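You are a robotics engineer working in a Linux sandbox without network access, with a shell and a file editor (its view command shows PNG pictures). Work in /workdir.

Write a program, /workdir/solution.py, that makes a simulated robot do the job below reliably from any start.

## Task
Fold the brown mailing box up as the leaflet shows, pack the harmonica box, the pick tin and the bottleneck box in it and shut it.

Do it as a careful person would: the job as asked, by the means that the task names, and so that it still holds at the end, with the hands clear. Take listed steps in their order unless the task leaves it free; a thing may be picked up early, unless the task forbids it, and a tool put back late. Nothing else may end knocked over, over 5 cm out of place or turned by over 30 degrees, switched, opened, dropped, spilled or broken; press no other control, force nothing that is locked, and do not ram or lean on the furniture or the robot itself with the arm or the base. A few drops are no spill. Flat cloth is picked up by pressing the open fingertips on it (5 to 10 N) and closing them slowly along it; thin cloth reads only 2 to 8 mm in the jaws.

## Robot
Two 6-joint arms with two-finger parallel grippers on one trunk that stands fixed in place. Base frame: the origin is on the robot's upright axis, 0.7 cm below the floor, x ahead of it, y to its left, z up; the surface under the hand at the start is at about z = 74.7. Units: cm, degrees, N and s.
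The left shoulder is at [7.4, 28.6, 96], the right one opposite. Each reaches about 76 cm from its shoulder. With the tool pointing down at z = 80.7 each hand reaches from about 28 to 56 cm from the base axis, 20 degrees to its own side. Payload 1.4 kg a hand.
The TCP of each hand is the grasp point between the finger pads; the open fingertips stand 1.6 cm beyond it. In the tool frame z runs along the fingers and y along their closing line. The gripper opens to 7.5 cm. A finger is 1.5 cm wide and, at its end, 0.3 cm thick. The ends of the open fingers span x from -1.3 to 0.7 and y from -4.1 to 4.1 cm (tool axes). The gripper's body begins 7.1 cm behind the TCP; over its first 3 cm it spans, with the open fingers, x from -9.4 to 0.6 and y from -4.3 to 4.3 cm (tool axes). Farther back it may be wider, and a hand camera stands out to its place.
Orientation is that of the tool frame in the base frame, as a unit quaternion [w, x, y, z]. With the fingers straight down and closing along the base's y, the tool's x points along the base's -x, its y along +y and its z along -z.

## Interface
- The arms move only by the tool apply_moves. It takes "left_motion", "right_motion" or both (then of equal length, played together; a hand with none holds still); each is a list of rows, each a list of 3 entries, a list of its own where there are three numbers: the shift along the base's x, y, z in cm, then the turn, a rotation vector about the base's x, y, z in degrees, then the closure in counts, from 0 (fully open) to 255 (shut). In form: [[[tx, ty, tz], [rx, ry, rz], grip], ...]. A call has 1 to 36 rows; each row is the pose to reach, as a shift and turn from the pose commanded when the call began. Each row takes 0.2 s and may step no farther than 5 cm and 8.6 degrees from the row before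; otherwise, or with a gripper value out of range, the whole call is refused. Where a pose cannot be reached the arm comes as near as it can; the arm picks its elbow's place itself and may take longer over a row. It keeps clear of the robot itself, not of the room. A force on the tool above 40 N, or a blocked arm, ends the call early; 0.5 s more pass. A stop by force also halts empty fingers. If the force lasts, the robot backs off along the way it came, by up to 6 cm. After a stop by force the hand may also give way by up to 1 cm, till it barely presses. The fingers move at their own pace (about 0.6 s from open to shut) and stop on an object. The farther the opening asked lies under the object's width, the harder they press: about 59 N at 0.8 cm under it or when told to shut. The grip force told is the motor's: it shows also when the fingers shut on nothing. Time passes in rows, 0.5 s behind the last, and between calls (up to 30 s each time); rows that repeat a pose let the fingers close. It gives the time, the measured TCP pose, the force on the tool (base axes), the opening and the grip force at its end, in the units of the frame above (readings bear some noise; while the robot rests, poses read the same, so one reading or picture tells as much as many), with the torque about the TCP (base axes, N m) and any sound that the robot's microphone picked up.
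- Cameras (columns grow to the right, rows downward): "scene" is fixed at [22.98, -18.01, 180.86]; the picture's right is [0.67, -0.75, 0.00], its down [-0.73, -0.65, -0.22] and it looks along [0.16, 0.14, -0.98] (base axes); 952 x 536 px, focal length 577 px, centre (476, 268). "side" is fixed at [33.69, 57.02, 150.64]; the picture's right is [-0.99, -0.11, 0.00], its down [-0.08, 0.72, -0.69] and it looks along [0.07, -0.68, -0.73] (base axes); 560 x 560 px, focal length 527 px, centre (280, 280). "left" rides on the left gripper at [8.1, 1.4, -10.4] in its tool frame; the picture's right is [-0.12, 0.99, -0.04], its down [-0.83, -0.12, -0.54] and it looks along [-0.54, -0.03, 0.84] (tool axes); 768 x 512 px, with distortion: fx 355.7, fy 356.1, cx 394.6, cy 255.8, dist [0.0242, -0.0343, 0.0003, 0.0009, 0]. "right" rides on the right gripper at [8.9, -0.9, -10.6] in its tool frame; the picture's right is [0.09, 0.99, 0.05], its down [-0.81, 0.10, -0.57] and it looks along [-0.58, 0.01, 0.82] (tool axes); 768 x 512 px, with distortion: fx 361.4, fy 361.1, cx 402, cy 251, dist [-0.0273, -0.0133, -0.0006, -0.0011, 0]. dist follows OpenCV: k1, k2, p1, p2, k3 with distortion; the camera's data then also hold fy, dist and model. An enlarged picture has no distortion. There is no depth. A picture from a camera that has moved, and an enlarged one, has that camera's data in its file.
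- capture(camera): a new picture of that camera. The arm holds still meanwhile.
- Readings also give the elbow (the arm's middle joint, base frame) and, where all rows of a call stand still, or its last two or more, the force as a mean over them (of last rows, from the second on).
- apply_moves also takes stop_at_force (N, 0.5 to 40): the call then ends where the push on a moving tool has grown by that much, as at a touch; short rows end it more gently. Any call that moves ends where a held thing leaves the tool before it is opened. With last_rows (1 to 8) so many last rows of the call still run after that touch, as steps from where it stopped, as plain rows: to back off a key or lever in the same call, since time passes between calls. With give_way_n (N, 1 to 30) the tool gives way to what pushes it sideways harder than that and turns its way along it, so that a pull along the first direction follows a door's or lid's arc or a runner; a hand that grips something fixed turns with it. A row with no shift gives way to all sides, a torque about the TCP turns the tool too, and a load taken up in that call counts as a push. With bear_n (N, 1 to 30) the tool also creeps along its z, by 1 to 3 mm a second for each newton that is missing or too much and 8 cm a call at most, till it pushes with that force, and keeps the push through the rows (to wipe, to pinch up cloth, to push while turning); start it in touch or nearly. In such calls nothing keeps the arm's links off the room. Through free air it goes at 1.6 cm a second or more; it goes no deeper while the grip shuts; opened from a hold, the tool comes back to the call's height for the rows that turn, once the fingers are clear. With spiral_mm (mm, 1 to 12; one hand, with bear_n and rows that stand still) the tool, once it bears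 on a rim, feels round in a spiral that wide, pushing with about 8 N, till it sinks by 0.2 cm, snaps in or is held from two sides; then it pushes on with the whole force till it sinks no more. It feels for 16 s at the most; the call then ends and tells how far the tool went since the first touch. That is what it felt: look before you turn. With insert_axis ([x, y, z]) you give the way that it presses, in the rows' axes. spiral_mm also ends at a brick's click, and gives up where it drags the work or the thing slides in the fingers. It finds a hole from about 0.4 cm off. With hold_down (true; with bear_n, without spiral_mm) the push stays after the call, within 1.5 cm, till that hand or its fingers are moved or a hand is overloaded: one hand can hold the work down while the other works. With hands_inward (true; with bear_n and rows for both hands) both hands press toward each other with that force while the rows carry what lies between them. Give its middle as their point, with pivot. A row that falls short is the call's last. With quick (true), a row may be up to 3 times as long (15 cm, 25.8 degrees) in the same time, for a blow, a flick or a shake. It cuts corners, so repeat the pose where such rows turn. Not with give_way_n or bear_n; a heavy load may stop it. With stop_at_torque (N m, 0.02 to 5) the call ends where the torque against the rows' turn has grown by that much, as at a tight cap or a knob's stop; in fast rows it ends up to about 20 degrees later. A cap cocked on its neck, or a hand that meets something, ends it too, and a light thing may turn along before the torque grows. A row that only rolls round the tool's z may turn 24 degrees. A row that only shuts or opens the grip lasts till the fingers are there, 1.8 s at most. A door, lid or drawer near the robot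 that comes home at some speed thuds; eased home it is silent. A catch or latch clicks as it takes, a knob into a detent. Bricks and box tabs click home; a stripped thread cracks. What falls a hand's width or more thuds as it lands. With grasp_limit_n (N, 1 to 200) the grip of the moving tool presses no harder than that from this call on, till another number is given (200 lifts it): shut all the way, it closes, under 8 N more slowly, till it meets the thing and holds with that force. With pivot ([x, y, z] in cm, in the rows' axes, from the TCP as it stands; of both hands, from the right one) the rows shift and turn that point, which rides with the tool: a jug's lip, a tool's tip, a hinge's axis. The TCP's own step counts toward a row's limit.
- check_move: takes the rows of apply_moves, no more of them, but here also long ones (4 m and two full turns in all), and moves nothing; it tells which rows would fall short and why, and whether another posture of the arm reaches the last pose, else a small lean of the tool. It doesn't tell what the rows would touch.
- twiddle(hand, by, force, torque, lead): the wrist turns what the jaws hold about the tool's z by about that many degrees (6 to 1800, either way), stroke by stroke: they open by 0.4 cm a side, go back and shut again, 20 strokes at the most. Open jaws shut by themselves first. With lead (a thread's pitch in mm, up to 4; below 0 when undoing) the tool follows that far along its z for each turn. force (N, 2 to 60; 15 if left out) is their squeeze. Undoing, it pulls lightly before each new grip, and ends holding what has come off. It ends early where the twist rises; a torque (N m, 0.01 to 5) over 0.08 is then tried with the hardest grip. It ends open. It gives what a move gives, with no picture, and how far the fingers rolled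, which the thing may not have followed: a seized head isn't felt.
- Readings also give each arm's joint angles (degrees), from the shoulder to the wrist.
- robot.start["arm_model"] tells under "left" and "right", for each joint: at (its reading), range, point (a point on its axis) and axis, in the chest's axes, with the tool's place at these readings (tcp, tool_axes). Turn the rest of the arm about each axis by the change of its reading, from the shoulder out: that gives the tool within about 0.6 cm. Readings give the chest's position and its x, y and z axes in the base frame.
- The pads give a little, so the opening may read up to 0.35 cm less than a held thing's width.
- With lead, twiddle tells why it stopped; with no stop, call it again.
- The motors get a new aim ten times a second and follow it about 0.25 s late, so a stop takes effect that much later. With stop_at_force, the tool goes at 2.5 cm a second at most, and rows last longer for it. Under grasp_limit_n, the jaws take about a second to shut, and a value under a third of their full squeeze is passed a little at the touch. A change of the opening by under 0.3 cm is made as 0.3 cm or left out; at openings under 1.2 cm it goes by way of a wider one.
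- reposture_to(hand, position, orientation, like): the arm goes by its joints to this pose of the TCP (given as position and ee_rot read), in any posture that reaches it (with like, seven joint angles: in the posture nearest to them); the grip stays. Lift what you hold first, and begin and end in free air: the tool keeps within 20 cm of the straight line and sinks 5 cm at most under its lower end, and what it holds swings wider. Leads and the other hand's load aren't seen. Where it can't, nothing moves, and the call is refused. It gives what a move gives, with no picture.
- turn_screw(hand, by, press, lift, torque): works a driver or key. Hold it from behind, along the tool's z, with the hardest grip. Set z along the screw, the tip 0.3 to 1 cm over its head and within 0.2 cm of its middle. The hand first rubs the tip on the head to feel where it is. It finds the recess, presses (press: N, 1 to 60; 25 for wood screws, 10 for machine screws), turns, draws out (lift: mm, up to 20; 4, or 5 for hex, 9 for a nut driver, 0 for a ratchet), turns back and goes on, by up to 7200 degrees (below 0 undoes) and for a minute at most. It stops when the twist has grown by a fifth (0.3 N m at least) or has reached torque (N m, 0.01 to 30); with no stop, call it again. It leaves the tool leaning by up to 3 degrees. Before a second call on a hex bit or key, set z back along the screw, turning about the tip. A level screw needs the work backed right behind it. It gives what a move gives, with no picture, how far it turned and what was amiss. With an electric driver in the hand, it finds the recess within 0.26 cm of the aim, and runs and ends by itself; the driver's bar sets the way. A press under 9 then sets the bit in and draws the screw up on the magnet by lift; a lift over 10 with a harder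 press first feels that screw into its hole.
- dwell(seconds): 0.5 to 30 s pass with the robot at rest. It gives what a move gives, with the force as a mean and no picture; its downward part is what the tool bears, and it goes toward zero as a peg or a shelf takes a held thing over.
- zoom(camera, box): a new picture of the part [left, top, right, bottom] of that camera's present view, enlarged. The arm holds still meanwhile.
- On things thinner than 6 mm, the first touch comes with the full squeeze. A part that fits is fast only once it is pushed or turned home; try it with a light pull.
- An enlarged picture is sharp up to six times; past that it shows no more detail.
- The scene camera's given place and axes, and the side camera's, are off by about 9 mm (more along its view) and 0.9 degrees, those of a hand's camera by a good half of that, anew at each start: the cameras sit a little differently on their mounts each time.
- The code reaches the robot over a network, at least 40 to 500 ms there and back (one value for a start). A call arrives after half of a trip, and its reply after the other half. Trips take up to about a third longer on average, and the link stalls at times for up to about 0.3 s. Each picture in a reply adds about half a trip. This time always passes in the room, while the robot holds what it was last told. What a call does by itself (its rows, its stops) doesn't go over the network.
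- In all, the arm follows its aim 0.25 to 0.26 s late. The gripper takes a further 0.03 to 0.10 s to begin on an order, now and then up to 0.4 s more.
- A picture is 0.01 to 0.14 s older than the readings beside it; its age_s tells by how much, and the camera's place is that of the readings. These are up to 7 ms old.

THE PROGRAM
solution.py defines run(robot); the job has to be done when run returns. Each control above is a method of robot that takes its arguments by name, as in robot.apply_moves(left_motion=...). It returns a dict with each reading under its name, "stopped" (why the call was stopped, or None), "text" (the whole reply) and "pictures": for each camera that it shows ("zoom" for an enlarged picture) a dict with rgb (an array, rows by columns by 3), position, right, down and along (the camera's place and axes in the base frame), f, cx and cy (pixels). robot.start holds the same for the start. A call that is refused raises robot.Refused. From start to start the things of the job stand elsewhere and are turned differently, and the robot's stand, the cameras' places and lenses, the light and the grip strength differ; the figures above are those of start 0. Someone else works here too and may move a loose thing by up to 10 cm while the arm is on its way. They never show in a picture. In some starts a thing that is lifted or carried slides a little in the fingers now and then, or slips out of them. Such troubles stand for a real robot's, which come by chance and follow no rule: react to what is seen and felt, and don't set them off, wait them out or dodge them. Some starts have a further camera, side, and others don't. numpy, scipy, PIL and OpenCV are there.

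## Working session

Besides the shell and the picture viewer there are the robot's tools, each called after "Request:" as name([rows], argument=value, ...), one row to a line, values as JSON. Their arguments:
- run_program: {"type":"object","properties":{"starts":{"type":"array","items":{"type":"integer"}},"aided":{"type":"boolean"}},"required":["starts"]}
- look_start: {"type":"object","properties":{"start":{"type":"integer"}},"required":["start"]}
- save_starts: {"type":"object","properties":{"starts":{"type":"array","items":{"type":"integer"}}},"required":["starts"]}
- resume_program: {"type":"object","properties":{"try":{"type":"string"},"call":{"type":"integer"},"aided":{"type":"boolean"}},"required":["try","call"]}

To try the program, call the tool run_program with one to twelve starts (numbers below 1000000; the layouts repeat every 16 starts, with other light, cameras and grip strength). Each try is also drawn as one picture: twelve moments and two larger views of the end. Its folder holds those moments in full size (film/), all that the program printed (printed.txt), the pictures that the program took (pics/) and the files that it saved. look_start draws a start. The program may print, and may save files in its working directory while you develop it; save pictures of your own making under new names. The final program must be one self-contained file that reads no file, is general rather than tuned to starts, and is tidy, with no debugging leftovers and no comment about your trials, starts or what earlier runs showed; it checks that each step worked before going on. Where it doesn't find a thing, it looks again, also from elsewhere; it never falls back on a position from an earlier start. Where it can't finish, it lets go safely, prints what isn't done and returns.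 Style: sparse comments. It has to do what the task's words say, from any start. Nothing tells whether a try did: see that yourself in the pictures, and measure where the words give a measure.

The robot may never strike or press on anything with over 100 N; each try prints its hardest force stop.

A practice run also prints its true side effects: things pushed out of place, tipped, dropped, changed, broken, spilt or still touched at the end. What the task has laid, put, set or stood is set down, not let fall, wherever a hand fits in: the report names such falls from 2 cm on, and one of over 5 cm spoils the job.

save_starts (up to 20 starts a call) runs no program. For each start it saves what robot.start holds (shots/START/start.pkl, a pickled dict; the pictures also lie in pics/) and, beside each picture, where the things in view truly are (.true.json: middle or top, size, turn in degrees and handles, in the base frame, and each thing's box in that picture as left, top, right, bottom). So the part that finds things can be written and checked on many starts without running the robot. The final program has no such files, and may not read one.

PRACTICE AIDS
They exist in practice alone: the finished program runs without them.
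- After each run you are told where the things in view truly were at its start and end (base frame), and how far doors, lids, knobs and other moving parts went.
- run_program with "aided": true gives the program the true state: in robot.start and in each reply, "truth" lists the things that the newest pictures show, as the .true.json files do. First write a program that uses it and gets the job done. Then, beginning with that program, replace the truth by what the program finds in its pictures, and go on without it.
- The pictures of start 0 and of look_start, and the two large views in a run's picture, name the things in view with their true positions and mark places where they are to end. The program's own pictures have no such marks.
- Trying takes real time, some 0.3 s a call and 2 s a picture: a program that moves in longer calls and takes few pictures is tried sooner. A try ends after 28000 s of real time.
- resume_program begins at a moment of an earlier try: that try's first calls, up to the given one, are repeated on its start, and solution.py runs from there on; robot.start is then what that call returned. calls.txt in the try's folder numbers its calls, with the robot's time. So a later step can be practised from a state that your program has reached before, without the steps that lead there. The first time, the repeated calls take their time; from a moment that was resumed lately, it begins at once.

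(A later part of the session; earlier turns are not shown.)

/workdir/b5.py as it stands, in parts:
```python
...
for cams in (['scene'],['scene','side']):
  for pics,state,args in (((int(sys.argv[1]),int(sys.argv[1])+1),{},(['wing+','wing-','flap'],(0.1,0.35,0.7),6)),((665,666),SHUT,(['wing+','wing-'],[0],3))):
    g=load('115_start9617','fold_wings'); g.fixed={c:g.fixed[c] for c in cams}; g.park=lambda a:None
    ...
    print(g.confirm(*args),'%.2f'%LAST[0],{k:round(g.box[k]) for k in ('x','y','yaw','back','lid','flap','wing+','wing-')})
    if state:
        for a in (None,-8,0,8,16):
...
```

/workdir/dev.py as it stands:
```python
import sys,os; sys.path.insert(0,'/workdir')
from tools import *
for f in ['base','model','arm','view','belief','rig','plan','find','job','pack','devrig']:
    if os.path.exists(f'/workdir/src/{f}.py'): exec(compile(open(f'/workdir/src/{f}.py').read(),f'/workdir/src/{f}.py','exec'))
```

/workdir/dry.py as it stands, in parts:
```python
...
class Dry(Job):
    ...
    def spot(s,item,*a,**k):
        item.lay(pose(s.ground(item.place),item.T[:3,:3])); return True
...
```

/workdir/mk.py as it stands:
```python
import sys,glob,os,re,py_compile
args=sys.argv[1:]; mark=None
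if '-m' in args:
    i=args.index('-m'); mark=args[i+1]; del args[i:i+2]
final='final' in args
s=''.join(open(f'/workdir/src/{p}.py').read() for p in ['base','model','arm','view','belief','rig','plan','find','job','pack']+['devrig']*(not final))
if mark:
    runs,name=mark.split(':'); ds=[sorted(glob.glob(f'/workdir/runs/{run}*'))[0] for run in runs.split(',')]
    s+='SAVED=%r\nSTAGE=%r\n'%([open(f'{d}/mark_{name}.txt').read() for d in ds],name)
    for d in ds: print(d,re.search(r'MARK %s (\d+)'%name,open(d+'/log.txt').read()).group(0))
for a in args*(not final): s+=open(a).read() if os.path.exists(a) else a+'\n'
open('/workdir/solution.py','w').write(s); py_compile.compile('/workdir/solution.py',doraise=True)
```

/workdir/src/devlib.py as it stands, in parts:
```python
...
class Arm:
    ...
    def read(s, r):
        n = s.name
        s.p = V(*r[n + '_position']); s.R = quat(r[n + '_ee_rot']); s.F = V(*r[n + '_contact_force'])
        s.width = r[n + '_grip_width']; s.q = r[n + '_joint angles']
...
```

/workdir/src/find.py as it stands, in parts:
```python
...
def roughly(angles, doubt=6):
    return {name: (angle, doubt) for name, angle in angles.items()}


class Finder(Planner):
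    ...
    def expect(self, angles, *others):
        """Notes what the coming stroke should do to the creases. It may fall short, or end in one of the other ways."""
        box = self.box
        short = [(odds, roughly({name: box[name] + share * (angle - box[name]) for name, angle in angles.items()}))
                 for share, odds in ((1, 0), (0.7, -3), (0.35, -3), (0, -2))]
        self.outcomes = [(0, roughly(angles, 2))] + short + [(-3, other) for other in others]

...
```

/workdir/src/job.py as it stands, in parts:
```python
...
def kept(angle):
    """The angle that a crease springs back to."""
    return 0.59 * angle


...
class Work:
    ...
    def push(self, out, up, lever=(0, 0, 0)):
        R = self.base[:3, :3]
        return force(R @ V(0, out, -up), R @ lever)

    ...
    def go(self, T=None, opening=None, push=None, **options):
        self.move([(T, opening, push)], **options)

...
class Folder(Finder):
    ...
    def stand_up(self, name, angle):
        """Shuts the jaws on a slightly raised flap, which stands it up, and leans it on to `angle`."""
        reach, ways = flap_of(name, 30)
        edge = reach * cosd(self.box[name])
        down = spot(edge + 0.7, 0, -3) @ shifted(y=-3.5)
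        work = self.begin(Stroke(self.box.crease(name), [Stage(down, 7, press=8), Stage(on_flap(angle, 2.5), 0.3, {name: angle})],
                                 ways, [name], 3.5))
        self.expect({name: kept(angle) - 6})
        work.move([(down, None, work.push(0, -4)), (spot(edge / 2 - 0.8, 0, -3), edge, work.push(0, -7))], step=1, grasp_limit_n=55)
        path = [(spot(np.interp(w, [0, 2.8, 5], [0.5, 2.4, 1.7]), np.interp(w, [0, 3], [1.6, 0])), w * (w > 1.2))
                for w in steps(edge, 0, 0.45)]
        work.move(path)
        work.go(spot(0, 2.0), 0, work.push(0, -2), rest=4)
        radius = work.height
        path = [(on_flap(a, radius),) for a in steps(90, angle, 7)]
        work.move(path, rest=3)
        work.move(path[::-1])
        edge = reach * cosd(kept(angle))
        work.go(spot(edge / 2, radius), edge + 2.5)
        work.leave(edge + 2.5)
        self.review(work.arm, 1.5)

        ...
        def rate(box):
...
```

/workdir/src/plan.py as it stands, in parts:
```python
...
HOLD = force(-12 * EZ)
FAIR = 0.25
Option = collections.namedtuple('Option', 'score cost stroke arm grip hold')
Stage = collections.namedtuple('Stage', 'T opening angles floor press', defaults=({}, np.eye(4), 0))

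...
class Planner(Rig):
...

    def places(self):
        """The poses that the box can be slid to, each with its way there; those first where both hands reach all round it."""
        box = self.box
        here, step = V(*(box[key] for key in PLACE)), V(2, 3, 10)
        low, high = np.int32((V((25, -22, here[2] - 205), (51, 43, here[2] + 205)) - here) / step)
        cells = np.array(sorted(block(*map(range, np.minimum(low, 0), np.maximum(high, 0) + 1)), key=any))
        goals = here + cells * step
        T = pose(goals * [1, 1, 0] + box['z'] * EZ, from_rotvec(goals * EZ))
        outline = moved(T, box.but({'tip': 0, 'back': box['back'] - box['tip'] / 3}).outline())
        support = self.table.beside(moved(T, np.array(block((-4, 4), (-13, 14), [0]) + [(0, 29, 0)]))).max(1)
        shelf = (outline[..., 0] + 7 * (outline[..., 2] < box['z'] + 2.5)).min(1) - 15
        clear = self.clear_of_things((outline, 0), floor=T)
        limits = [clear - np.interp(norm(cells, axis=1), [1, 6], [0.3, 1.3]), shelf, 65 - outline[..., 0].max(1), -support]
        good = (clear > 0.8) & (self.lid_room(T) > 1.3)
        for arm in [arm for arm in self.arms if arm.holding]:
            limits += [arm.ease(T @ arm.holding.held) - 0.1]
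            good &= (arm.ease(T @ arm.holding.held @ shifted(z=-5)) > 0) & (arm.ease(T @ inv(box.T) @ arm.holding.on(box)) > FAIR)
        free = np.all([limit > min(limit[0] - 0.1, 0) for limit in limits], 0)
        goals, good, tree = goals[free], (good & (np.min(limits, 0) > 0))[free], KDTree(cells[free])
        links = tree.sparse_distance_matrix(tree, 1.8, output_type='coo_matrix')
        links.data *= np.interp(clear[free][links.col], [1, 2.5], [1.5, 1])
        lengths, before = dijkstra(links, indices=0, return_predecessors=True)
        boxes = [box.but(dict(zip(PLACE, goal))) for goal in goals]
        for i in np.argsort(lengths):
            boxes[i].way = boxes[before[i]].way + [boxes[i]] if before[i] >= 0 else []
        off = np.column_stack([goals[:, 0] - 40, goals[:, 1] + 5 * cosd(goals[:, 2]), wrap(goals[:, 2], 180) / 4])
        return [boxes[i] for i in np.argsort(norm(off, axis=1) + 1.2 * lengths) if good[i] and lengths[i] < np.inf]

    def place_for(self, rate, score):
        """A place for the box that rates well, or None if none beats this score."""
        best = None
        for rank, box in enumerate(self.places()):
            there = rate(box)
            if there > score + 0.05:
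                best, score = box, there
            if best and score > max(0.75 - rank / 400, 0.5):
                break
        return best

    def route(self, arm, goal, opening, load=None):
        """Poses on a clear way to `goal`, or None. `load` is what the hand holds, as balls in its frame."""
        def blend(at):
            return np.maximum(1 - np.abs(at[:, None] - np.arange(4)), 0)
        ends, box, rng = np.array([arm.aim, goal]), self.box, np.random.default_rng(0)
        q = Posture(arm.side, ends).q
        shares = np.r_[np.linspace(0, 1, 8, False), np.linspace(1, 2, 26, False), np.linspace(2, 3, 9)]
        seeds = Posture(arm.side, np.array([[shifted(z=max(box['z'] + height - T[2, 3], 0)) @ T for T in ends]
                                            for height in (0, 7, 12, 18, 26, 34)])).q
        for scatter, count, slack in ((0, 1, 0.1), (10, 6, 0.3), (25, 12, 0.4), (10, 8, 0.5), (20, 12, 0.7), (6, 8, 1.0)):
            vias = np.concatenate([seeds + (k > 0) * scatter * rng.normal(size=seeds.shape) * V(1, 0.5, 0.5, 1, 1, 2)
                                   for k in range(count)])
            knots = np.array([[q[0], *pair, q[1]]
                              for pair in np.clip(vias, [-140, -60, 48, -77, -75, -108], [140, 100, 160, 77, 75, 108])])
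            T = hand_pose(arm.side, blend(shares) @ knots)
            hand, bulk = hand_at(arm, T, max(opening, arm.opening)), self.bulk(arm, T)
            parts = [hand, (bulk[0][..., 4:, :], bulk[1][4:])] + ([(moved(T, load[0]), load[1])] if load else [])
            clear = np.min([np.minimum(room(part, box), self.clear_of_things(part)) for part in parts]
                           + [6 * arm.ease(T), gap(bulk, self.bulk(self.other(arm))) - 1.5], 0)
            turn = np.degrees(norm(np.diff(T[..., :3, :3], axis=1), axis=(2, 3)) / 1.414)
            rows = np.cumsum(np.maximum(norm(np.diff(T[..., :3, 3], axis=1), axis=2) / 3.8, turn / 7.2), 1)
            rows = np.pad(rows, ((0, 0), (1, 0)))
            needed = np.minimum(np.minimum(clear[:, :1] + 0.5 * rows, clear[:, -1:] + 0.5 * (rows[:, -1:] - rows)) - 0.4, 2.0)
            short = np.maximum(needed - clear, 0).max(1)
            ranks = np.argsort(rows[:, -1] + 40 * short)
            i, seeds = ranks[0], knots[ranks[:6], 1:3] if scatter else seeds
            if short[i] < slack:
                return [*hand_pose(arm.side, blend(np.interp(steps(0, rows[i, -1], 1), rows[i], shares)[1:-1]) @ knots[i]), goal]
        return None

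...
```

```bash
cd /workdir && diff -r old/src_113 src; cat src/rig.py; cat src/belief.py
```

```text
diff -r old/src_113/find.py src/find.py
211a212,220
>     def confirm(self, names, shares):
>         """With the hands out of the way, looks whether these creases are bent as far as it seemed, or only by a share of it."""
>         seemed = self.box
>         for arm in self.arms:
>             self.park(arm)
>         for name in names:
>             self.look(self.fixed, [*UNCHANGED] + [(-3, roughly({name: share * seemed[name]})) for share in shares])
>         return all(self.box[name] > seemed[name] - 12 for name in names)
> 
diff -r old/src_113/job.py src/job.py
452a453
>         """A finger comes from well below and lifts the lid by its flap, or by its own edge if the flap has given way."""
454c455,456
<         start, length = self.box['back'] + self.box['lid'], LID + PANELS['flap'].reach
---
>         back, length = self.box['back'], LID + PANELS['flap'].reach * (self.box['flap'] < 2 * BROKEN)
>         start = np.clip(back + self.box['lid'] - 4, 10, 15)
456c458
<         self.expect({'back': 38, 'lid': 0})
---
>         self.expect({'back': 38, 'lid': 0}, roughly({'back': back, 'flap': 25}))
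diff -r old/src_113/pack.py src/pack.py
286,291c286,296
<         self.raise_flap('flap', 108, 108, 48, 42)
<         for name in self.handier_first('wing'):
<             self.raise_flap(name, 125, 160, 86, 72)
<         self.raise_flap('flap', 108, 108, 44, RAISED)
<         self.lid_spread = False
<         self.until(lambda: not self.holder, self.set_down)
---
>         for _ in range(3):
>             self.lid_spread = True
>             self.raise_flap('flap', 108, 108, 48, 42)
>             for name in self.handier_first('wing'):
>                 self.raise_flap(name, 125, 160, 86, 72)
>             self.raise_flap('flap', 108, 108, 44, RAISED)
>             self.lid_spread = False
>             self.until(lambda: not self.holder, self.set_down)
>             if self.confirm(['wing+', 'wing-', 'flap'], (0.1, 0.35, 0.7)):
>                 return
>         raise Trouble('a wing or the flap does not stay up')
301,302d305
<         for arm in self.arms:
<             self.park(arm)
313a317,318
>         if not self.confirm(['wing+', 'wing-'], [-0.15]):
>             raise Trouble('a wing has stayed outside')
diff -r old/src_113/plan.py src/plan.py
179,180c179,181
<         limits = [self.clear_of_things((outline, 0), floor=T) - 0.3, shelf, 65 - outline[..., 0].max(1), -support]
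<         good = (limits[0] > 0.5) & (self.lid_room(T) > 1.3)
---
>         clear = self.clear_of_things((outline, 0), floor=T)
>         limits = [clear - np.interp(norm(cells, axis=1), [1, 6], [0.3, 1.3]), shelf, 65 - outline[..., 0].max(1), -support]
>         good = (clear > 0.8) & (self.lid_room(T) > 1.3)
186c187,189
<         lengths, before = dijkstra(tree.sparse_distance_matrix(tree, 1.8, output_type='coo_matrix'), indices=0, return_predecessors=True)
---
>         links = tree.sparse_distance_matrix(tree, 1.8, output_type='coo_matrix')
>         links.data *= np.interp(clear[free][links.col], [1, 2.5], [1.5, 1])
>         lengths, before = dijkstra(links, indices=0, return_predecessors=True)


# ---------------------------------------------------------------- the robot

def find_fingertip(view, tip, R, y):
    """The picture point of the fingertip's corner that is expected at `y` along the closing line, or None."""
    centre = view.project(tip + R @ V(0.55, y, 0))
    up = unit(centre - view.project(tip + R @ V(0.6, y + 0.05 * np.sign(y), -1)))
    right, k, step = V(-up[1], up[0]), view.f[0] / np.linalg.norm(tip - view.p), 0.02
    a, b = np.arange(-1.8, 1.8, step), np.arange(1.8, -3, -step)
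    red = view.sample(view.rgb, centre + k * (a[None, :, None] * right + b[:, None, None] * up)).max(2)
    dark = cv2.threshold(red, 0, 1, cv2.THRESH_BINARY_INV + cv2.THRESH_OTSU)[1]
    dark = cv2.morphologyEx(dark, cv2.MORPH_OPEN, np.ones((11, 7), np.uint8))
    count, labels, stats, _ = cv2.connectedComponentsWithStats(dark)
    if count < 2:
        return None
    i = 1 + np.argmax(stats[1:, cv2.CC_STAT_AREA])
    finger, top = labels == i, stats[i, cv2.CC_STAT_TOP]
    if not 3 < top < len(b) - 55 or finger[top + 10].sum() * step > 0.75 or finger[top + 50].sum() * step > 1.6:
        return None
    return centre + k * ((a[0] + np.flatnonzero(finger[top + 4]).mean() * step) * right + (b[top] + step / 2) * up)


class Rig:
    clicks = 0

    def __init__(self, robot):
        self.robot = robot
        self.left, self.right = self.arms = [Arm(name, robot.start) for name in ('left', 'right')]
        self.fixed = {name: View(pic) for name, pic in robot.start['pictures'].items() if name in ('scene', 'side')}
        self.belief = Belief()
        for arm in self.arms:
            arm.error = self.belief.x[self.belief.part[arm.name + ' arm']]

    @property
    def box(self):
        return self.belief.box

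    @property
    def holder(self):
        return self.left.holding or self.right.holding

    def other(self, arm):
        return self.right if arm is self.left else self.left

    def call(self, control, **arguments):
        reply = getattr(self.robot, control)(**arguments)
        self.clicks += len(re.findall('heard:.*click', reply['text']))
        if 'left_position' in reply:
            for arm in self.arms:
                arm.read(reply)
        return reply

    def move(self, arm, path, step=3.0, turn=7.0, rest=0, resumes=4, **options):
        """Takes a hand through waypoints (pose, opening, push); what is left out or None stays."""
        now, rows = (arm.aim, arm.wanted_opening, arm.push), []
        for waypoint in path:
            goal = [old if new is None else new for new, old in itertools.zip_longest(waypoint, now)]
            shift = between(now[0], goal[0])
            asked = between(*(Posture(arm.side, T).pushing(push) for T, _, push in (now, goal)))
            count = int(max(norm(shift[3:]) / step, norm(shift[:3]) / turn, norm(asked[3:]) / 4.4, norm(asked[:3]) / 8,
                            norm((goal[2] - now[2])[:3]) / (4 if now[2].any() else 2), 0.1) + 0.99)
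            rows += [(nudged(now[0], shift * u), goal[1], now[2] + (goal[2] - now[2]) * u) for u in np.arange(1, count + 1) / count]
            now = goal
        rows += rows[-1:] * rest
        return all(self.play(arm, rows[i:i + 36], options, resumes) for i in range(0, len(rows), 36))

    def play(self, arm, rows, options, resumes):
        wanted = [arm.as_read(T, push) for T, _, push in rows]
        poses = [Posture(arm.side, T).pushing(row[2]) for T, row in zip(wanted, rows)]
        motion = [[((T - arm.sent) @ V(*-TIP, 1))[:3].tolist(), rotvec((T @ inv(arm.sent))[:3, :3]).tolist(),
                   int(np.clip(round(255 * (1 - row[1] / FULL_OPENING)), 0, 255))] for T, row in zip(poses, rows)]
        reply = self.call('apply_moves', **{arm.name + '_motion': motion}, **options)
        short = re.search(r'row (\d+):.*?short by ([\d.]+) cm and ([\d.]+)', reply['text'])
        before, last = arm.sent, int(short.group(1)) - 1 if short else -1
        arm.wanted, (_, arm.wanted_opening, arm.push), arm.sent = wanted[last], rows[last], poses[last]
        if reply['stopped']:
            other = self.other(arm)
            held, push = other.aim, other.push
            for each in self.arms:
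                each.wanted, each.sent, each.push, each.astray = each.reading, each.reading, NO_PUSH, True
            if not (resumes and re.search(r'left the tool|\(%s hand\)' % other.name, reply['text'])):
                return False
            row = re.search(r'stopped in row (\d+)', reply['text'])
            return ((not push.any() or self.go(other, held, None, push))
                    and self.move(arm, rows[int(row.group(1)) - 1 if row else -1:], resumes=resumes - 1, **options))
        if short:
            back = between(poses[last], ([before] + poses)[last])
            back *= min(1, (float(short.group(2)) + float(short.group(3)) / 5) / (norm(back[3:]) + norm(back[:3]) / 5 + 0.01))
            arm.wanted, arm.sent, arm.astray = nudged(arm.wanted, back), nudged(arm.sent, back), True
        return norm(rows[last][0] - rows[-1][0]) < 0.5

    def go(self, arm, T=None, opening=None, push=None, **options):
        return self.move(arm, [(T, opening, push)], **options)

    def hold(self, seconds=8):
        self.call('dwell', seconds=seconds)

    def regain(self, arm):
        """After a stop the commanded pose is only roughly known; in free air this sets it anew."""
        if arm.astray:
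            p, R = split(arm.sent @ pose(-TIP))
            try:
                self.call('reposture_to', hand=arm.name, position=p.tolist(),
                          orientation=np.roll(Rotation.from_matrix(R).as_quat(), 1).tolist())
                arm.astray = False
            except self.robot.Refused:
                pass

    def home_in(self, arm, T, within=0.15, tries=2):
        """Makes up for the joints' friction till the hand is where it should be."""
        for _ in range(tries):
            miss = T[:3, 3] - arm.tip
            if norm(miss) > within:
                self.go(arm, pose(miss * min(1, 1.5 / norm(miss))) @ arm.aim)

    def view(self, camera, centre=None, size=None):
        """A new picture, enlarged to `size` cm around `centre` if that is given, placed by the present estimate."""
        arm = {'left': self.left, 'right': self.right}.get(camera)
        if centre is None:
            view = View(self.call('capture', camera=camera)['pictures'][camera])
        else:
            whole = self.view(camera) if arm else self.fixed[camera]
            if not arm:
                whole.place(self.belief.x[self.belief.part[camera]].copy())
            half = min(whole.f[0] * size / 2 / np.linalg.norm(centre - whole.p), whole.h / 2 - 1)
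            middle = np.clip(whole.project(centre), half, V(whole.w, whole.h) - half)
            part = [int(v) for v in (*(middle - half), *(middle + half))]
            view = View(self.call('zoom', camera=camera, box=part)['pictures']['zoom'])
        return self.placed(view, camera)

    def placed(self, view, camera):
        arm = {'left': self.left, 'right': self.right}.get(camera)
        part = self.belief.part
        view.terms = np.zeros((6, len(self.belief.x)))
        if arm:
            posture = Posture(arm.side, arm.reading)
            J = posture.joint_effects() * JOINT_SCATTER
            view.pivot, view.scatter = posture.tip, J @ J.T + np.diag(np.repeat([0.1, 0.04], 3) ** 2)
            view.terms[:, part[camera + ' arm']] = posture.error_terms(arm.push)
            view.terms[:, part[camera]] = np.kron(np.eye(2), posture.R)
        else:
            view.terms[:, part[camera]] = np.eye(6)
            view.scatter = np.diag(np.repeat([0.015, 0.03], 3) ** 2)
        view.place(view.terms @ self.belief.x)
        for each in self.arms:
            T = each.pose
            for piece in hand_pieces(each.opening, each.camera)[:6 if each is arm else None]:
                view.hide(moved(T, piece), 0.25 if each is arm else 0.6)
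            for a, b, radius in Posture(each.side, T).links() if each is not arm else []:
                view.hide(np.linspace(a, b, 6), radius + 0.5)
        return view

    def sight_fingers(self, arm):
        """Learns from the fingertips in a hand's picture how its camera sits on the hand."""
        view = self.view(arm.name, arm.tip, 10)
        view.place(np.zeros(6))
        ys = [0.0] if arm.opening < 0.3 else [s * (arm.opening / 2 + 0.12) for s in (1, -1)]
        tip, R = split(arm.reading)
        found = [find_fingertip(view, tip, R, y) for y in ys]
        if any(uv is None for uv in found):
            return False
        corners = moved(arm.reading, np.array([(0.55, y, 0) for y in ys]))
        expected = view.project(corners)
        A = np.zeros((expected.size, len(self.belief.x)))
        for j, nudge in enumerate(np.kron(np.eye(2), R).T):
            view.place(0.05 * nudge)
            A[:, self.belief.part[arm.name].start + j] = (view.project(corners) - expected).ravel() / 0.05
        self.belief.measure(A, (np.array(found) - expected).ravel(), 0.003 * view.f[0])
        return True


class Fit:
    """Fits the box and the camera's shift to a view's edges; they are `mean` + `basis` @ x, with x of spread 1."""

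    def __init__(self, view, mean, basis):
        rng = np.random.default_rng(0)
        self.x = np.zeros(basis.shape[1])
        for width, starts in ((1.0, 70), (1.0, 15), (0.5, 6), (0.2, 3), (0.05, 1), (0.0, 1)):
            self.put(view, mean + basis @ self.x)
            lines = EdgeLines(view, self.box, basis, width)
            blurs = [lines.spread * b for b in (0.7, 0.5, 0.35, 0.35, 0.25, 0.18, 0.12, 0.08, 0.05, 0.05)]
            runs = [settle(lines, rng.normal(size=len(self.x)) * width * (j > 1), -self.x,
                           blurs[(0, 5, 2)[min(j, 2)]:]) for j in range(starts)]
            step, self.H, like, self.score = max(runs, key=lambda r: r[3])
            self.x = self.x + step
        self.put(view, mean + basis @ self.x)
        cut = lines.weight * (EDGE_CREASE[lines.k] == 0)
        self.support = float(cut @ like / (cut.sum() + 1e-6))
        self.good = self.support > (0.3 if self.score > 0 else SEEN) and cut @ like > 15

    def put(self, view, values):
        self.box = Box(zip(KEYS, values))
        view.place(values[len(KEYS):])


class Belief:
    """A Kalman estimate of the box, of both arms' errors and of where the cameras truly sit."""

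    def __init__(self):
        mount, stand = np.r_[[0.4] * 3, [0.4] * 3], np.r_[[1.0] * 3, [0.9] * 3]
        parts = {'box': (0, np.full(len(KEYS), 0.1)), 'left arm': (ARM_ERROR, ARM_DOUBT), 'right arm': (ARM_ERROR, ARM_DOUBT),
                 'left': (0, mount), 'right': (0, mount), 'scene': (0, stand), 'side': (0, stand)}
        ends = np.cumsum([len(doubt) for _, doubt in parts.values()])
        self.part = {name: slice(end - len(parts[name][1]), end) for name, end in zip(parts, ends)}
        self.x = np.concatenate([mean + 0 * doubt for mean, doubt in parts.values()])
        self.C = np.diag(np.concatenate([doubt for _, doubt in parts.values()]) ** 2)
        self.locked = set()

    @property
    def box(self):
        return Box(zip(KEYS, self.x))

    def expect(self, key, value, doubt):
        i = KEYS.index(key)
        self.C[i, :] = self.C[:, i] = 0
        self.x[i], self.C[i, i] = value, doubt ** 2

    def lock(self, angles):
        self.locked.update(angles)
        for name, angle in angles.items():
            self.expect(name, angle, 0.3)

    def loosen(self, keys, doubt):
        for i in map(KEYS.index, set(keys) - self.locked):
            self.C[i, i] += doubt ** 2

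    def loosen_folds(self, doubt):
        self.loosen([key for key in KEYS[4:] if abs(self.box[key]) > 5], doubt)

    def distrust(self, arm):
        part = self.part[arm.name + ' arm']
        self.C[part, part] += np.diag(ARM_DOUBT ** 2)

    def measure(self, A, values, noise):
        gain = self.C @ A.T @ np.linalg.inv(A @ self.C @ A.T + noise ** 2 * np.eye(len(A)))
        self.x += gain @ (values - A @ self.x)
        self.C -= gain @ A @ self.C

    def prior(self, view):
        """Mean and basis of the box and the view's shift, and how the whole estimate follows them."""
        M = np.vstack([np.eye(len(self.x))[self.part['box']], view.terms])
        cov = M @ self.C @ M.T
        cov[-6:, -6:] += view.scatter
        basis = np.linalg.cholesky(cov + 1e-8 * np.eye(len(cov)))
        return M @ self.x, basis, np.linalg.solve(basis, M @ self.C).T

    def absorb(self, view):
        mean, basis, follow = self.prior(view)
        fit = Fit(view, mean, basis)
        if fit.good:
            self.x += follow @ fit.x
            self.C -= follow @ (np.eye(len(mean)) - np.linalg.inv(fit.H)) @ follow.T
        view.place((mean + basis @ fit.x * fit.good)[len(KEYS):])
        return fit

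    def weigh(self, views, guesses, least=SEEN):
        """Takes in views under the guess that explains them best. A guess is its odds and {key: (value, doubt)}.

        Tells the largest share of the box's edges that one of the views bears out; up to `least` nothing is taken in.
        """
        outcomes = []
        for odds, guess in guesses:
            belief = copy.deepcopy(self)
            for key, (value, doubt) in guess.items():
                belief.expect(key, value, doubt)
            fits = [belief.absorb(view) for view in views]
            outcomes.append((odds + sum(fit.score for fit in fits), belief, fits))
        _, best, fits = max(outcomes, key=lambda outcome: outcome[0])
        support = max(fit.support * fit.good for fit in fits)
        if support > least:
            self.x[:], self.C = best.x, best.C
        return support
```

```bash
cd /workdir && python3 - <<'E'
import re
p='src/job.py'; s=open(p).read()
s=s.replace("""        work.go(spot(0, 2.0), 0, work.push(0, -2), rest=4)
        radius = work.height
""","""        work.go(spot(0, 2.0), 0, work.push(0, -2), rest=4)
        if work.arm.empty:
            self.expect({name: 0}, roughly({name: kept(angle) - 6}))
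        radius = work.height
""")
open(p,'w').write(s)
p='b5.py'; s=open(p).read()
s=s.replace("(0.1,0.35,0.7),6)","(0.1,0.35,0.7))").replace("[0],3)","[-0.15])")
s=s[:s.index("    if state:")]
open(p,'w').write(s)
E
python3 mk.py && (timeout 280 ./py b5.py 552 & timeout 500 ./py dry.py 0 1 2 3 4 5 6 7 | cut -c1-600; wait)
```

```text
['scene'] (552, 553) True 0.66 False 0.73 {'x': 38, 'y': 6, 'yaw': 176, 'back': 33, 'lid': 1, 'flap': 46, 'wing+': 30, 'wing-': 95}
['scene'] (665, 666) True 0.48 False 0.84 {'x': 38, 'y': 6, 'yaw': 176, 'back': 88, 'lid': 91, 'flap': 85, 'wing+': -19, 'wing-': 95}
['scene', 'side'] (552, 553) True 0.66 False 0.73 {'x': 38, 'y': 6, 'yaw': 176, 'back': 32, 'lid': 1, 'flap': 46, 'wing+': 29, 'wing-': 94}
['scene', 'side'] (665, 666) True 0.67 False 0.83 {'x': 38, 'y': 6, 'yaw': 176, 'back': 89, 'lid': 91, 'flap': 85, 'wing+': -19, 'wing-': 95}
== 0: cameras scene side; at 35,9,156; fold_ear BE+->41,9,166; fold_ear BE-->35,6,176; break_crease W+->41,12,176H; fold_wings->41,6,176H; harm r t10 1.00; pick r t30 0.44; pack_all->41,6,166; bott r t16 0.70; t=655 cpu=29
== 1: cameras scene side; at 27,15,173; overbend S-->35,6,173; break_crease S+->37,6,163; fold_ear BE+->35,0,183; raise_back->37,9,163H; overbend W-->37,9,173H; break_crease W+->35,-3,183H; REGRIP; change_hold->33,27,193; overbend W+->35,12,183H; fold_wings->37,6,183H; harm l t32 0.69; pick r t40 0.41; bott r t20 0.91; t=710 cpu=55
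== 2: cameras scene side; at 33,21,-165; break_crease S+->39,9,-175; fold_ear BE-->33,9,-175; lift_back->37,9,-175; raise_back->37,18,-175H; break_crease W+->39,15,-175H; fold_wings->39,6,-175H; harm l t32 1.00; pick l t46 0.28; DRAG bott 0.99 a-24; bott r t23 0.86; shut->41,6,-175; t=672 cpu=43
== 3: cameras scene side; at 27,21,-179; overbend S-->31,9,-189; break_crease S+->33,15,-199; fold_ear BE+->43,30,-219; fold_ear BE-->29,6,-179; break_crease FL->29,15,-179H; overbend W-->27,3,-159H; REGRIP; carry 29,-6,1->29,-6,1; change_hold->29,-6,1; overbend W+->29,0,-19H; fold_wings->33,-3,1H; harm r t16 1.00; pick r t40 0.58; bott l t20 1.00; t=751 cpu=50
== 4: cameras scene side; at 43,6,-5; lift_back->41,-3,-5; harm r t20 1.00; pick r t15 0.67; bott r t10 1.00; t=592 cpu=17
== 5: cameras scene side; at 46,26,28; fold_ear FE+->36,-4,-12; fold_ear FE-->36,-7,8; fold_ear BE-->36,-7,-12; overbend W-->36,-7,-2H; harm l t40 0.33; pick r t40 0.58; bott r t30 1.00; t=649 cpu=35
== 6: cameras scene side; at 42,11,147; fold_ear FE-->40,5,167; break_crease W+->40,11,187H; fold_wings->40,5,177H; pick r t40 0.81; bott r t30 1.00; HOOK harm 1.00 a-50; harm r t51 0.20; t=639 cpu=39
== 7: cameras scene side; at 37,19,170; fold_ear BE+->39,7,180; fold_ear BE-->37,4,190; raise_back->39,16,180H; break_crease W+->39,13,190H; overbend W+->39,10,180H; fold_wings->39,4,180H; harm l t41 0.92; pick l t46 0.16; bott r t41 0.35; t=653 cpu=37
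```

```bash
cd /workdir && (timeout 560 ./py dry.py 8 9 10 11 12 13 14 15 > tmp/d1.txt 2>&1 & timeout 560 ./py dry.py 101 103 201 203 301 303 401 403 > tmp/d2.txt 2>&1; wait); cut -c1-560 tmp/d1.txt tmp/d2.txt
```

```text
== 8: cameras scene side; at 30,9,169; break_crease S+->38,6,169; break_crease W+->38,27,189H; overbend W+->38,6,179H; fold_wings->38,9,169H; harm r t30 0.73; pick r t30 0.49; bott r t30 0.93; t=618 cpu=26
== 9: cameras scene side; at 40,15,-166; break_crease S+->44,6,-176; fold_ear BE-->40,3,-186; break_crease FL->38,6,-176H; break_crease W+->42,15,-176H; overbend W+->40,6,-176H; bott l t51 0.14; DRAG harm 0.53 a24; harm l t30 0.82; DRAG pick 0.59 a-12; pick l t40 0.38; t=660 cpu=61
== 10: cameras scene side; at 39,14,164; fold_ear BE-->39,5,174; break_crease W+->41,2,184H; fold_wings->41,2,174H; harm r t30 0.71; pick r t30 0.60; bott r t51 0.26; t=607 cpu=45
== 11: cameras scene side; at 25,19,-179; overbend S-->35,4,-179; break_crease S+->39,4,-189; raise_back->35,13,-189H; overbend W-->39,7,-189H; break_crease W+->35,1,-169H; LOW break_crease W+ 0.17; overbend W+->37,4,-179H; harm l t32 0.43; pick l t40 0.58; bott l t30 1.00; t=660 cpu=36
== 12: cameras scene side; at 48,6,9; break_crease S+->40,-3,-1; fold_ear BE-->40,-6,-1; break_crease W-->40,-6,-11H; overbend W-->42,-6,-1H; fold_wings->40,-6,-1H; harm r t50 0.24; pick r t46 0.28; bott r t51 0.30; t=640 cpu=35
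== 13: cameras scene side; at 41,11,160; break_crease S-->39,5,180; fold_ear BE-->37,5,180; raise_back->39,8,180H; break_crease W+->45,2,180H; overbend W+->41,5,180H; DRAG bott 0.67 a-12; bott r t40 0.84; DRAG harm 0.84 a-24; harm r t50 0.16; HOOK pick 0.48 a-56; pick r t46 0.28; t=695 cpu=82
== 14: cameras scene side; at 41,12,137; fold_ear FE-->41,6,177; fold_ear BE-->39,3,177; raise_back->39,9,177H; break_crease W+->39,6,187H; fold_wings->37,6,177H; harm r t41 0.63; pick r t40 0.41; HOOK bott 0.95 a56; bott r t41 0.54; t=679 cpu=49
== 15: cameras scene side; at 29,8,176; break_crease S+->35,8,156; fold_ear BE+->35,-1,186; raise_back->37,5,176H; break_crease W+->37,5,186H; harm l t32 0.88; pick r t30 0.51; bott r t23 0.86; t=631 cpu=25
== 101: cameras scene side; at 23,18,184; overbend S-->35,6,184; break_crease S+->35,12,164; fold_ear BE+->33,6,194; roll_front->35,6,184; raise_back->35,15,164H; break_crease W-->37,6,174H; break_crease W+->35,6,194H; REGRIP; overbend W+->35,9,184H; fold_wings->37,6,174H; harm l t20 0.97; pick l t40 0.58; bott r t30 0.97; t=681 cpu=43
== 103: cameras scene side; at 27,17,-183; overbend S-->31,11,-193; break_crease S+->33,11,-203; fold_ear BE+->45,26,-223; fold_ear BE-->29,2,-183; lift_back->25,23,-173; LOW break_crease FL 0.14; LOW break_crease W- 0.15; overbend W-->27,29,-173H; REGRIP; carry 29,-7,-3->29,-7,-3; change_hold->29,-7,-3; overbend W+->29,-7,-13H; fold_wings->31,-7,-3H; harm r t10 0.91; pick r t15 0.89; bott r t12 0.88; t=729 cpu=66
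== 201: cameras scene side; at 24,13,185; overbend S-->36,4,175; stand_up S+->38,7,175; break_crease W+->36,1,195H; overbend W+->36,4,185H; fold_wings->38,4,175H; harm l t20 0.95; pick r t40 0.43; bott r t23 0.86; t=660 cpu=29
== 203: cameras scene side; at 24,14,-172; overbend S-->30,8,-182; break_crease S+->34,17,-202; fold_ear BE+->42,35,-212; fold_ear BE+->44,38,-212; roll_front->32,14,-192; lift_back->30,8,-182; overbend W-->28,-1,-162H; break_crease W+->28,2,-162H; LOW break_crease W+ 0.17; fold_wings->30,-1,-162H; harm r t10 0.84; pick r t15 0.72; bott l t20 0.80; t=696 cpu=32
== 301: cameras scene side; at 26,13,171; overbend S-->34,4,171; break_crease S+->38,4,161; fold_ear BE+->42,10,151; fold_ear BE-->36,1,171; raise_back->34,13,171H; REGRIP; change_hold->38,31,181; fold_wings->38,7,171H; harm l t30 0.89; pick r t30 0.51; bott r t20 1.00; t=694 cpu=47
== 303: cameras scene side; at 30,27,-186; overbend S-->32,12,-196; break_crease S+->34,18,-206; fold_ear BE+->44,36,-216; fold_ear BE+->44,33,-216; roll_front->34,15,-196; lift_back->32,24,-186; REGRIP; LOW break_crease FL 0.00;    MISHAP break_crease FL no hand reaches; ; REGRIP; LOW break_crease FL 0.00;    MISHAP break_crease FL no hand reaches; ; REGRIP; LOW break_crease FL 0.00; TROUBLE break_crease FL Trouble('too many'); t=486 cpu=30
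== 401: cameras scene side; at 25,8,178; overbend S-->33,8,178; break_crease S+->37,2,168; fold_ear BE+->41,8,158; fold_ear BE-->37,-1,168; raise_back->35,2,168H; overbend W-->37,5,178H; break_crease W+->39,20,178H; fold_wings->39,5,178H; harm l t30 0.89; pick r t30 0.51; bott r t20 0.65; t=690 cpu=39
== 403: cameras scene side; at 33,19,-187; break_crease S+->37,7,-197; fold_ear BE+->43,19,-217; fold_ear BE-->33,4,-187; lift_back->37,7,-197; break_crease FL->37,13,-197H; break_crease W-->37,19,-197H; overbend W-->41,19,-197H; break_crease W+->41,31,-187H; fold_wings->39,16,-197H; harm r t30 0.58; pick r t40 0.63; bott l t30 1.00; t=703 cpu=43
```

```bash
cd /workdir && cat mk.py dev.py py | head -80
```

```text
import sys,glob,os,re,py_compile
args=sys.argv[1:]; mark=None
if '-m' in args:
    i=args.index('-m'); mark=args[i+1]; del args[i:i+2]
final='final' in args
s=''.join(open(f'/workdir/src/{p}.py').read() for p in ['base','model','arm','view','belief','rig','plan','find','job','pack']+['devrig']*(not final))
if mark:
    runs,name=mark.split(':'); ds=[sorted(glob.glob(f'/workdir/runs/{run}*'))[0] for run in runs.split(',')]
    s+='SAVED=%r\nSTAGE=%r\n'%([open(f'{d}/mark_{name}.txt').read() for d in ds],name)
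    for d in ds: print(d,re.search(r'MARK %s (\d+)'%name,open(d+'/log.txt').read()).group(0))
for a in args*(not final): s+=open(a).read() if os.path.exists(a) else a+'\n'
open('/workdir/solution.py','w').write(s); py_compile.compile('/workdir/solution.py',doraise=True)
import sys,os; sys.path.insert(0,'/workdir')
from tools import *
for f in ['base','model','arm','view','belief','rig','plan','find','job','pack','devrig']:
    if os.path.exists(f'/workdir/src/{f}.py'): exec(compile(open(f'/workdir/src/{f}.py').read(),f'/workdir/src/{f}.py','exec'))
#!/bin/bash
cd /workdir; OMP_NUM_THREADS=1 OPENBLAS_NUM_THREADS=1 PYTHONPATH=/workdir:$PYTHONPATH python3 "$@"
```

```bash
cd /workdir && grep -n "arm.empty" src/job.py && sed -i "s#/workdir/src/{f}.py#{SRC}/{f}.py#g; s#^from tools import \*#from tools import *\nSRC=os.environ.get('SRC','/workdir/src')#" dev.py && cat dev.py && (SRC=/workdir/old/src_113 timeout 500 ./py dry.py 303 503 603 703 803 > tmp/d1.txt 2>&1 & timeout 500 ./py dry.py 503 603 703 803 > tmp/d2.txt 2>&1; wait); echo OLD; cut -c1-700 tmp/d1.txt; echo NEW; cut -c1-700 tmp/d2.txt
```

```text
104:        if self.rig.holder and self.rig.holder.arm.empty:
196:        if work.arm.empty:
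import sys,os; sys.path.insert(0,'/workdir')
from tools import *
SRC=os.environ.get('SRC','/workdir/src')
for f in ['base','model','arm','view','belief','rig','plan','find','job','pack','devrig']:
    if os.path.exists(f'{SRC}/{f}.py'): exec(compile(open(f'{SRC}/{f}.py').read(),f'{SRC}/{f}.py','exec'))
OLD
== 303: cameras scene side; at 30,27,-186; overbend S-->32,12,-196; break_crease S+->34,18,-206; fold_ear BE+->44,33,-216; roll_front->34,12,-196; lift_back->32,24,-186; REGRIP; LOW break_crease FL 0.00;    MISHAP break_crease FL no hand reaches; ; REGRIP; LOW break_crease FL 0.00;    MISHAP break_crease FL no hand reaches; ; REGRIP; LOW break_crease FL 0.00; TROUBLE break_crease FL Trouble('too many'); t=477 cpu=29
== 503: cameras scene side; at 27,25,-181; overbend S-->29,10,-181; break_crease S+->35,22,-201; fold_ear BE+->45,34,-221; LOW fold_ear BE+ 0.24; fold_ear BE-->37,31,-201; REGRIP; change_hold->29,10,-181; break_crease FL->29,22,-181H; LOW break_crease FL 0.17; break_crease W-->29,16,-181H; overbend W-->31,25,-181H; REGRIP; carry 29,-5,-1->29,-5,-1; change_hold->29,-5,-1; overbend W+->27,1,-21H; fold_wings->31,-5,-1H; harm r t16 1.00; pick l t15 0.85; bott l t16 0.50; t=784 cpu=75
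== 603: cameras scene side; at 29,17,-186; break_crease S+->35,11,-196; fold_ear BE+->43,23,-216; roll_front->35,11,-196; break_crease FL->39,20,-206H; overbend W-->43,29,-206H; break_crease W+->49,38,-206H; fold_wings->37,14,-206H; harm r t30 0.98; pick r t40 0.41; bott l t30 0.87; t=673 cpu=26
== 703: cameras scene side; at 29,21,-180; break_crease S+->35,12,-200; fold_ear BE+->45,27,-220; roll_front->35,9,-190; break_crease FL->35,15,-190H; overbend W-->35,6,-180H; REGRIP; carry 27,-9,-10->27,-9,-10; change_hold->27,-9,-10; overbend W+->35,-9,0H; fold_wings->35,-6,0H; harm r t20 1.00; pick r t40 0.58; bott l t30 1.00; t=730 cpu=33
== 803: cameras scene side; at 27,19,-178; break_crease S+->33,13,-208; fold_ear BE+->43,40,-208; carry 31,4,-178->31,4,-178; fold_ear BE-->31,4,-178; lift_back->29,7,-178; break_crease FL->33,13,-188H; LOW break_crease FL 0.17; overbend W-->35,19,-188H; break_crease W+->27,4,-158H; LOW break_crease W+ 0.24; fold_wings->33,4,-178H; harm r t10 0.91; pick l t30 0.74; bott l t20 1.00; t=702 cpu=29
NEW
== 503: cameras scene side; at 27,25,-181; overbend S-->29,10,-181; break_crease S+->33,16,-201; LOW fold_ear BE+ 0.00;    MISHAP fold_ear BE+ no hand reaches; ; LOW fold_ear BE+ 0.00;    MISHAP fold_ear BE+ no hand reaches; ; LOW fold_ear BE+ 0.00; TROUBLE fold_ear BE+ Trouble('too many'); t=197 cpu=13
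== 603: cameras scene side; at 29,17,-186; break_crease S+->33,11,-206; fold_ear BE+->43,23,-216; roll_front->33,8,-196; lift_back->31,14,-186; LOW break_crease FL 0.13; break_crease W-->35,20,-196H; REGRIP; change_hold->49,38,-206; fold_wings->35,14,-196H; harm r t10 0.94; pick r t30 0.49; bott l t30 1.00; t=692 cpu=41
== 703: cameras scene side; at 29,21,-180; break_crease S+->33,15,-200; fold_ear BE+->43,30,-210; roll_front->33,9,-190; break_crease FL->31,15,-180H; break_crease W-->35,9,-190H; break_crease W+->27,6,-160H; fold_wings->35,6,-180H; harm r t10 0.88; pick r t30 0.49; bott l t30 1.00; t=669 cpu=25
== 803: cameras scene side; at 27,19,-178; break_crease S+->33,13,-208; fold_ear BE+->43,40,-208; fold_ear BE-->29,7,-178; break_crease FL->33,13,-188H; LOW break_crease FL 0.17; overbend W-->35,19,-188H; break_crease W+->27,4,-158H; LOW break_crease W+ 0.24; fold_wings->33,4,-178H; harm r t10 0.91; pick l t30 0.74; bott l t20 1.00; t=683 cpu=29
```

```bash
cd /workdir && python3 - <<'E'
p='src/plan.py'; s=open(p).read()
s=s.replace("    def places(self):\n","    def places(self, margin=MARGINS[0]):\n")
s=s.replace("[1, 6], [0.3, 1.3]), shelf","[1, 6], [0.3, margin]), shelf")
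s=s.replace("FAIR = 0.25\n","FAIR = 0.25\nMARGINS = (1.3, 0.8, 0.3)\n")
old=s[s.index("    def place_for(self, rate, score):"):s.index("    def route(")]
new='''    def place_for(self, rate, score):
        """A place for the box that rates well, or None if none beats this score. A narrow way there is the last resort."""
        best = None
        for margin in MARGINS:
            for rank, box in enumerate(self.places(margin)):
                there = rate(box)
                if there > score + 0.05:
                    best, score = box, there
                if best and score > max(0.75 - rank / 400, 0.5):
                    break
            if score > FAIR / 2:
                break
        return best

'''
s=s.replace(old,new); open(p,'w').write(s)
E
(timeout 560 ./py dry.py 503 1 3 101 > tmp/d1.txt 2>&1 & timeout 560 ./py dry.py 103 603 301 11 > tmp/d2.txt 2>&1; wait); cut -c1-700 tmp/d1.txt tmp/d2.txt
```

```text
== 503: cameras scene side; at 27,25,-181; overbend S-->29,10,-181; break_crease S+->33,16,-201; fold_ear BE+->45,34,-221; LOW fold_ear BE+ 0.24; fold_ear BE-->37,31,-201; REGRIP; change_hold->29,10,-181; break_crease FL->29,22,-181H; LOW break_crease FL 0.17; break_crease W-->29,16,-181H; overbend W-->31,25,-181H; REGRIP; carry 29,-5,-1->29,-5,-1; change_hold->29,-5,-1; overbend W+->27,1,-21H; fold_wings->31,-2,-1H; harm r t16 1.00; pick l t15 0.85; bott l t10 0.57; t=790 cpu=77
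== 1: cameras scene side; at 27,15,173; overbend S-->35,6,173; break_crease S+->37,6,163; fold_ear BE+->35,0,183; raise_back->37,9,163H; overbend W-->37,9,173H; break_crease W+->35,-3,183H; REGRIP; change_hold->33,27,193; overbend W+->35,12,183H; fold_wings->37,6,183H; harm l t32 0.69; pick r t40 0.41; bott r t20 0.91; t=710 cpu=57
== 3: cameras scene side; at 27,21,-179; overbend S-->31,9,-189; break_crease S+->33,15,-199; fold_ear BE+->43,30,-219; fold_ear BE-->29,6,-179; break_crease FL->29,15,-179H; overbend W-->27,3,-159H; REGRIP; carry 29,-6,1->29,-6,1; change_hold->29,-6,1; overbend W+->29,0,-19H; fold_wings->33,-3,1H; harm r t16 1.00; pick r t40 0.58; bott l t20 1.00; t=751 cpu=53
== 101: cameras scene side; at 23,18,184; overbend S-->35,6,184; break_crease S+->35,12,164; fold_ear BE+->33,6,194; roll_front->35,6,184; raise_back->35,15,164H; break_crease W-->37,6,174H; break_crease W+->35,6,194H; REGRIP; overbend W+->35,9,184H; fold_wings->37,6,174H; harm l t20 0.97; pick l t40 0.58; bott r t30 0.97; t=681 cpu=47
== 103: cameras scene side; at 27,17,-183; overbend S-->31,11,-193; break_crease S+->33,11,-203; fold_ear BE+->45,26,-223; fold_ear BE-->29,2,-183; lift_back->25,23,-173; LOW break_crease FL 0.14; LOW break_crease W- 0.15; overbend W-->27,29,-173H; REGRIP; carry 29,-7,-3->29,-7,-3; change_hold->29,-7,-3; overbend W+->29,-7,-13H; fold_wings->31,-7,-3H; harm r t10 0.91; pick r t15 0.89; bott r t12 0.88; t=729 cpu=64
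== 603: cameras scene side; at 29,17,-186; break_crease S+->33,11,-206; fold_ear BE+->43,23,-216; roll_front->33,8,-196; lift_back->31,14,-186; LOW break_crease FL 0.13; break_crease W-->35,20,-196H; REGRIP; change_hold->49,38,-206; fold_wings->35,14,-196H; harm r t10 0.94; pick r t30 0.49; bott l t30 1.00; t=692 cpu=38
== 301: cameras scene side; at 26,13,171; overbend S-->34,4,171; break_crease S+->38,4,161; fold_ear BE+->42,10,151; fold_ear BE-->36,1,171; raise_back->34,13,171H; REGRIP; change_hold->38,31,181; fold_wings->38,7,171H; harm l t30 0.89; pick r t30 0.51; bott r t20 1.00; t=694 cpu=42
== 11: cameras scene side; at 25,19,-179; overbend S-->35,4,-179; break_crease S+->39,4,-189; raise_back->35,13,-189H; overbend W-->39,7,-189H; break_crease W+->35,1,-169H; LOW break_crease W+ 0.17; overbend W+->37,4,-179H; harm l t32 0.43; pick l t40 0.58; bott l t30 1.00; t=660 cpu=32
```

```bash
cd /workdir && python3 mk.py final && python3 lint.py; wc -l solution.py; cp solution.py old/final_116.py; rm -rf old/src_116; cp -r src old/src_116; grep -n "open(\|print(\|truth" solution.py
```

```text
unused data 1065
longest [134, 134, 136, 136, 137, 137, 138, 138] 0
["        print('Not done: %s (%s).' % (', '.join(name for name, _ in todo), trouble))"]
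['# Blank frame: origin under the middle of the floor, x across, y toward the lid, z up.', "# A hand's place is always that of the middle between its fingertips.", '# A cut is darker than the face beside it, unless it looks up; then either of its borders may show.', "# The hand's view tells in which direction the thing lies, but hardly how far off."]
2287 solution.py
2286:        print('Not done: %s (%s).' % (', '.join(name for name, _ in todo), trouble))
```

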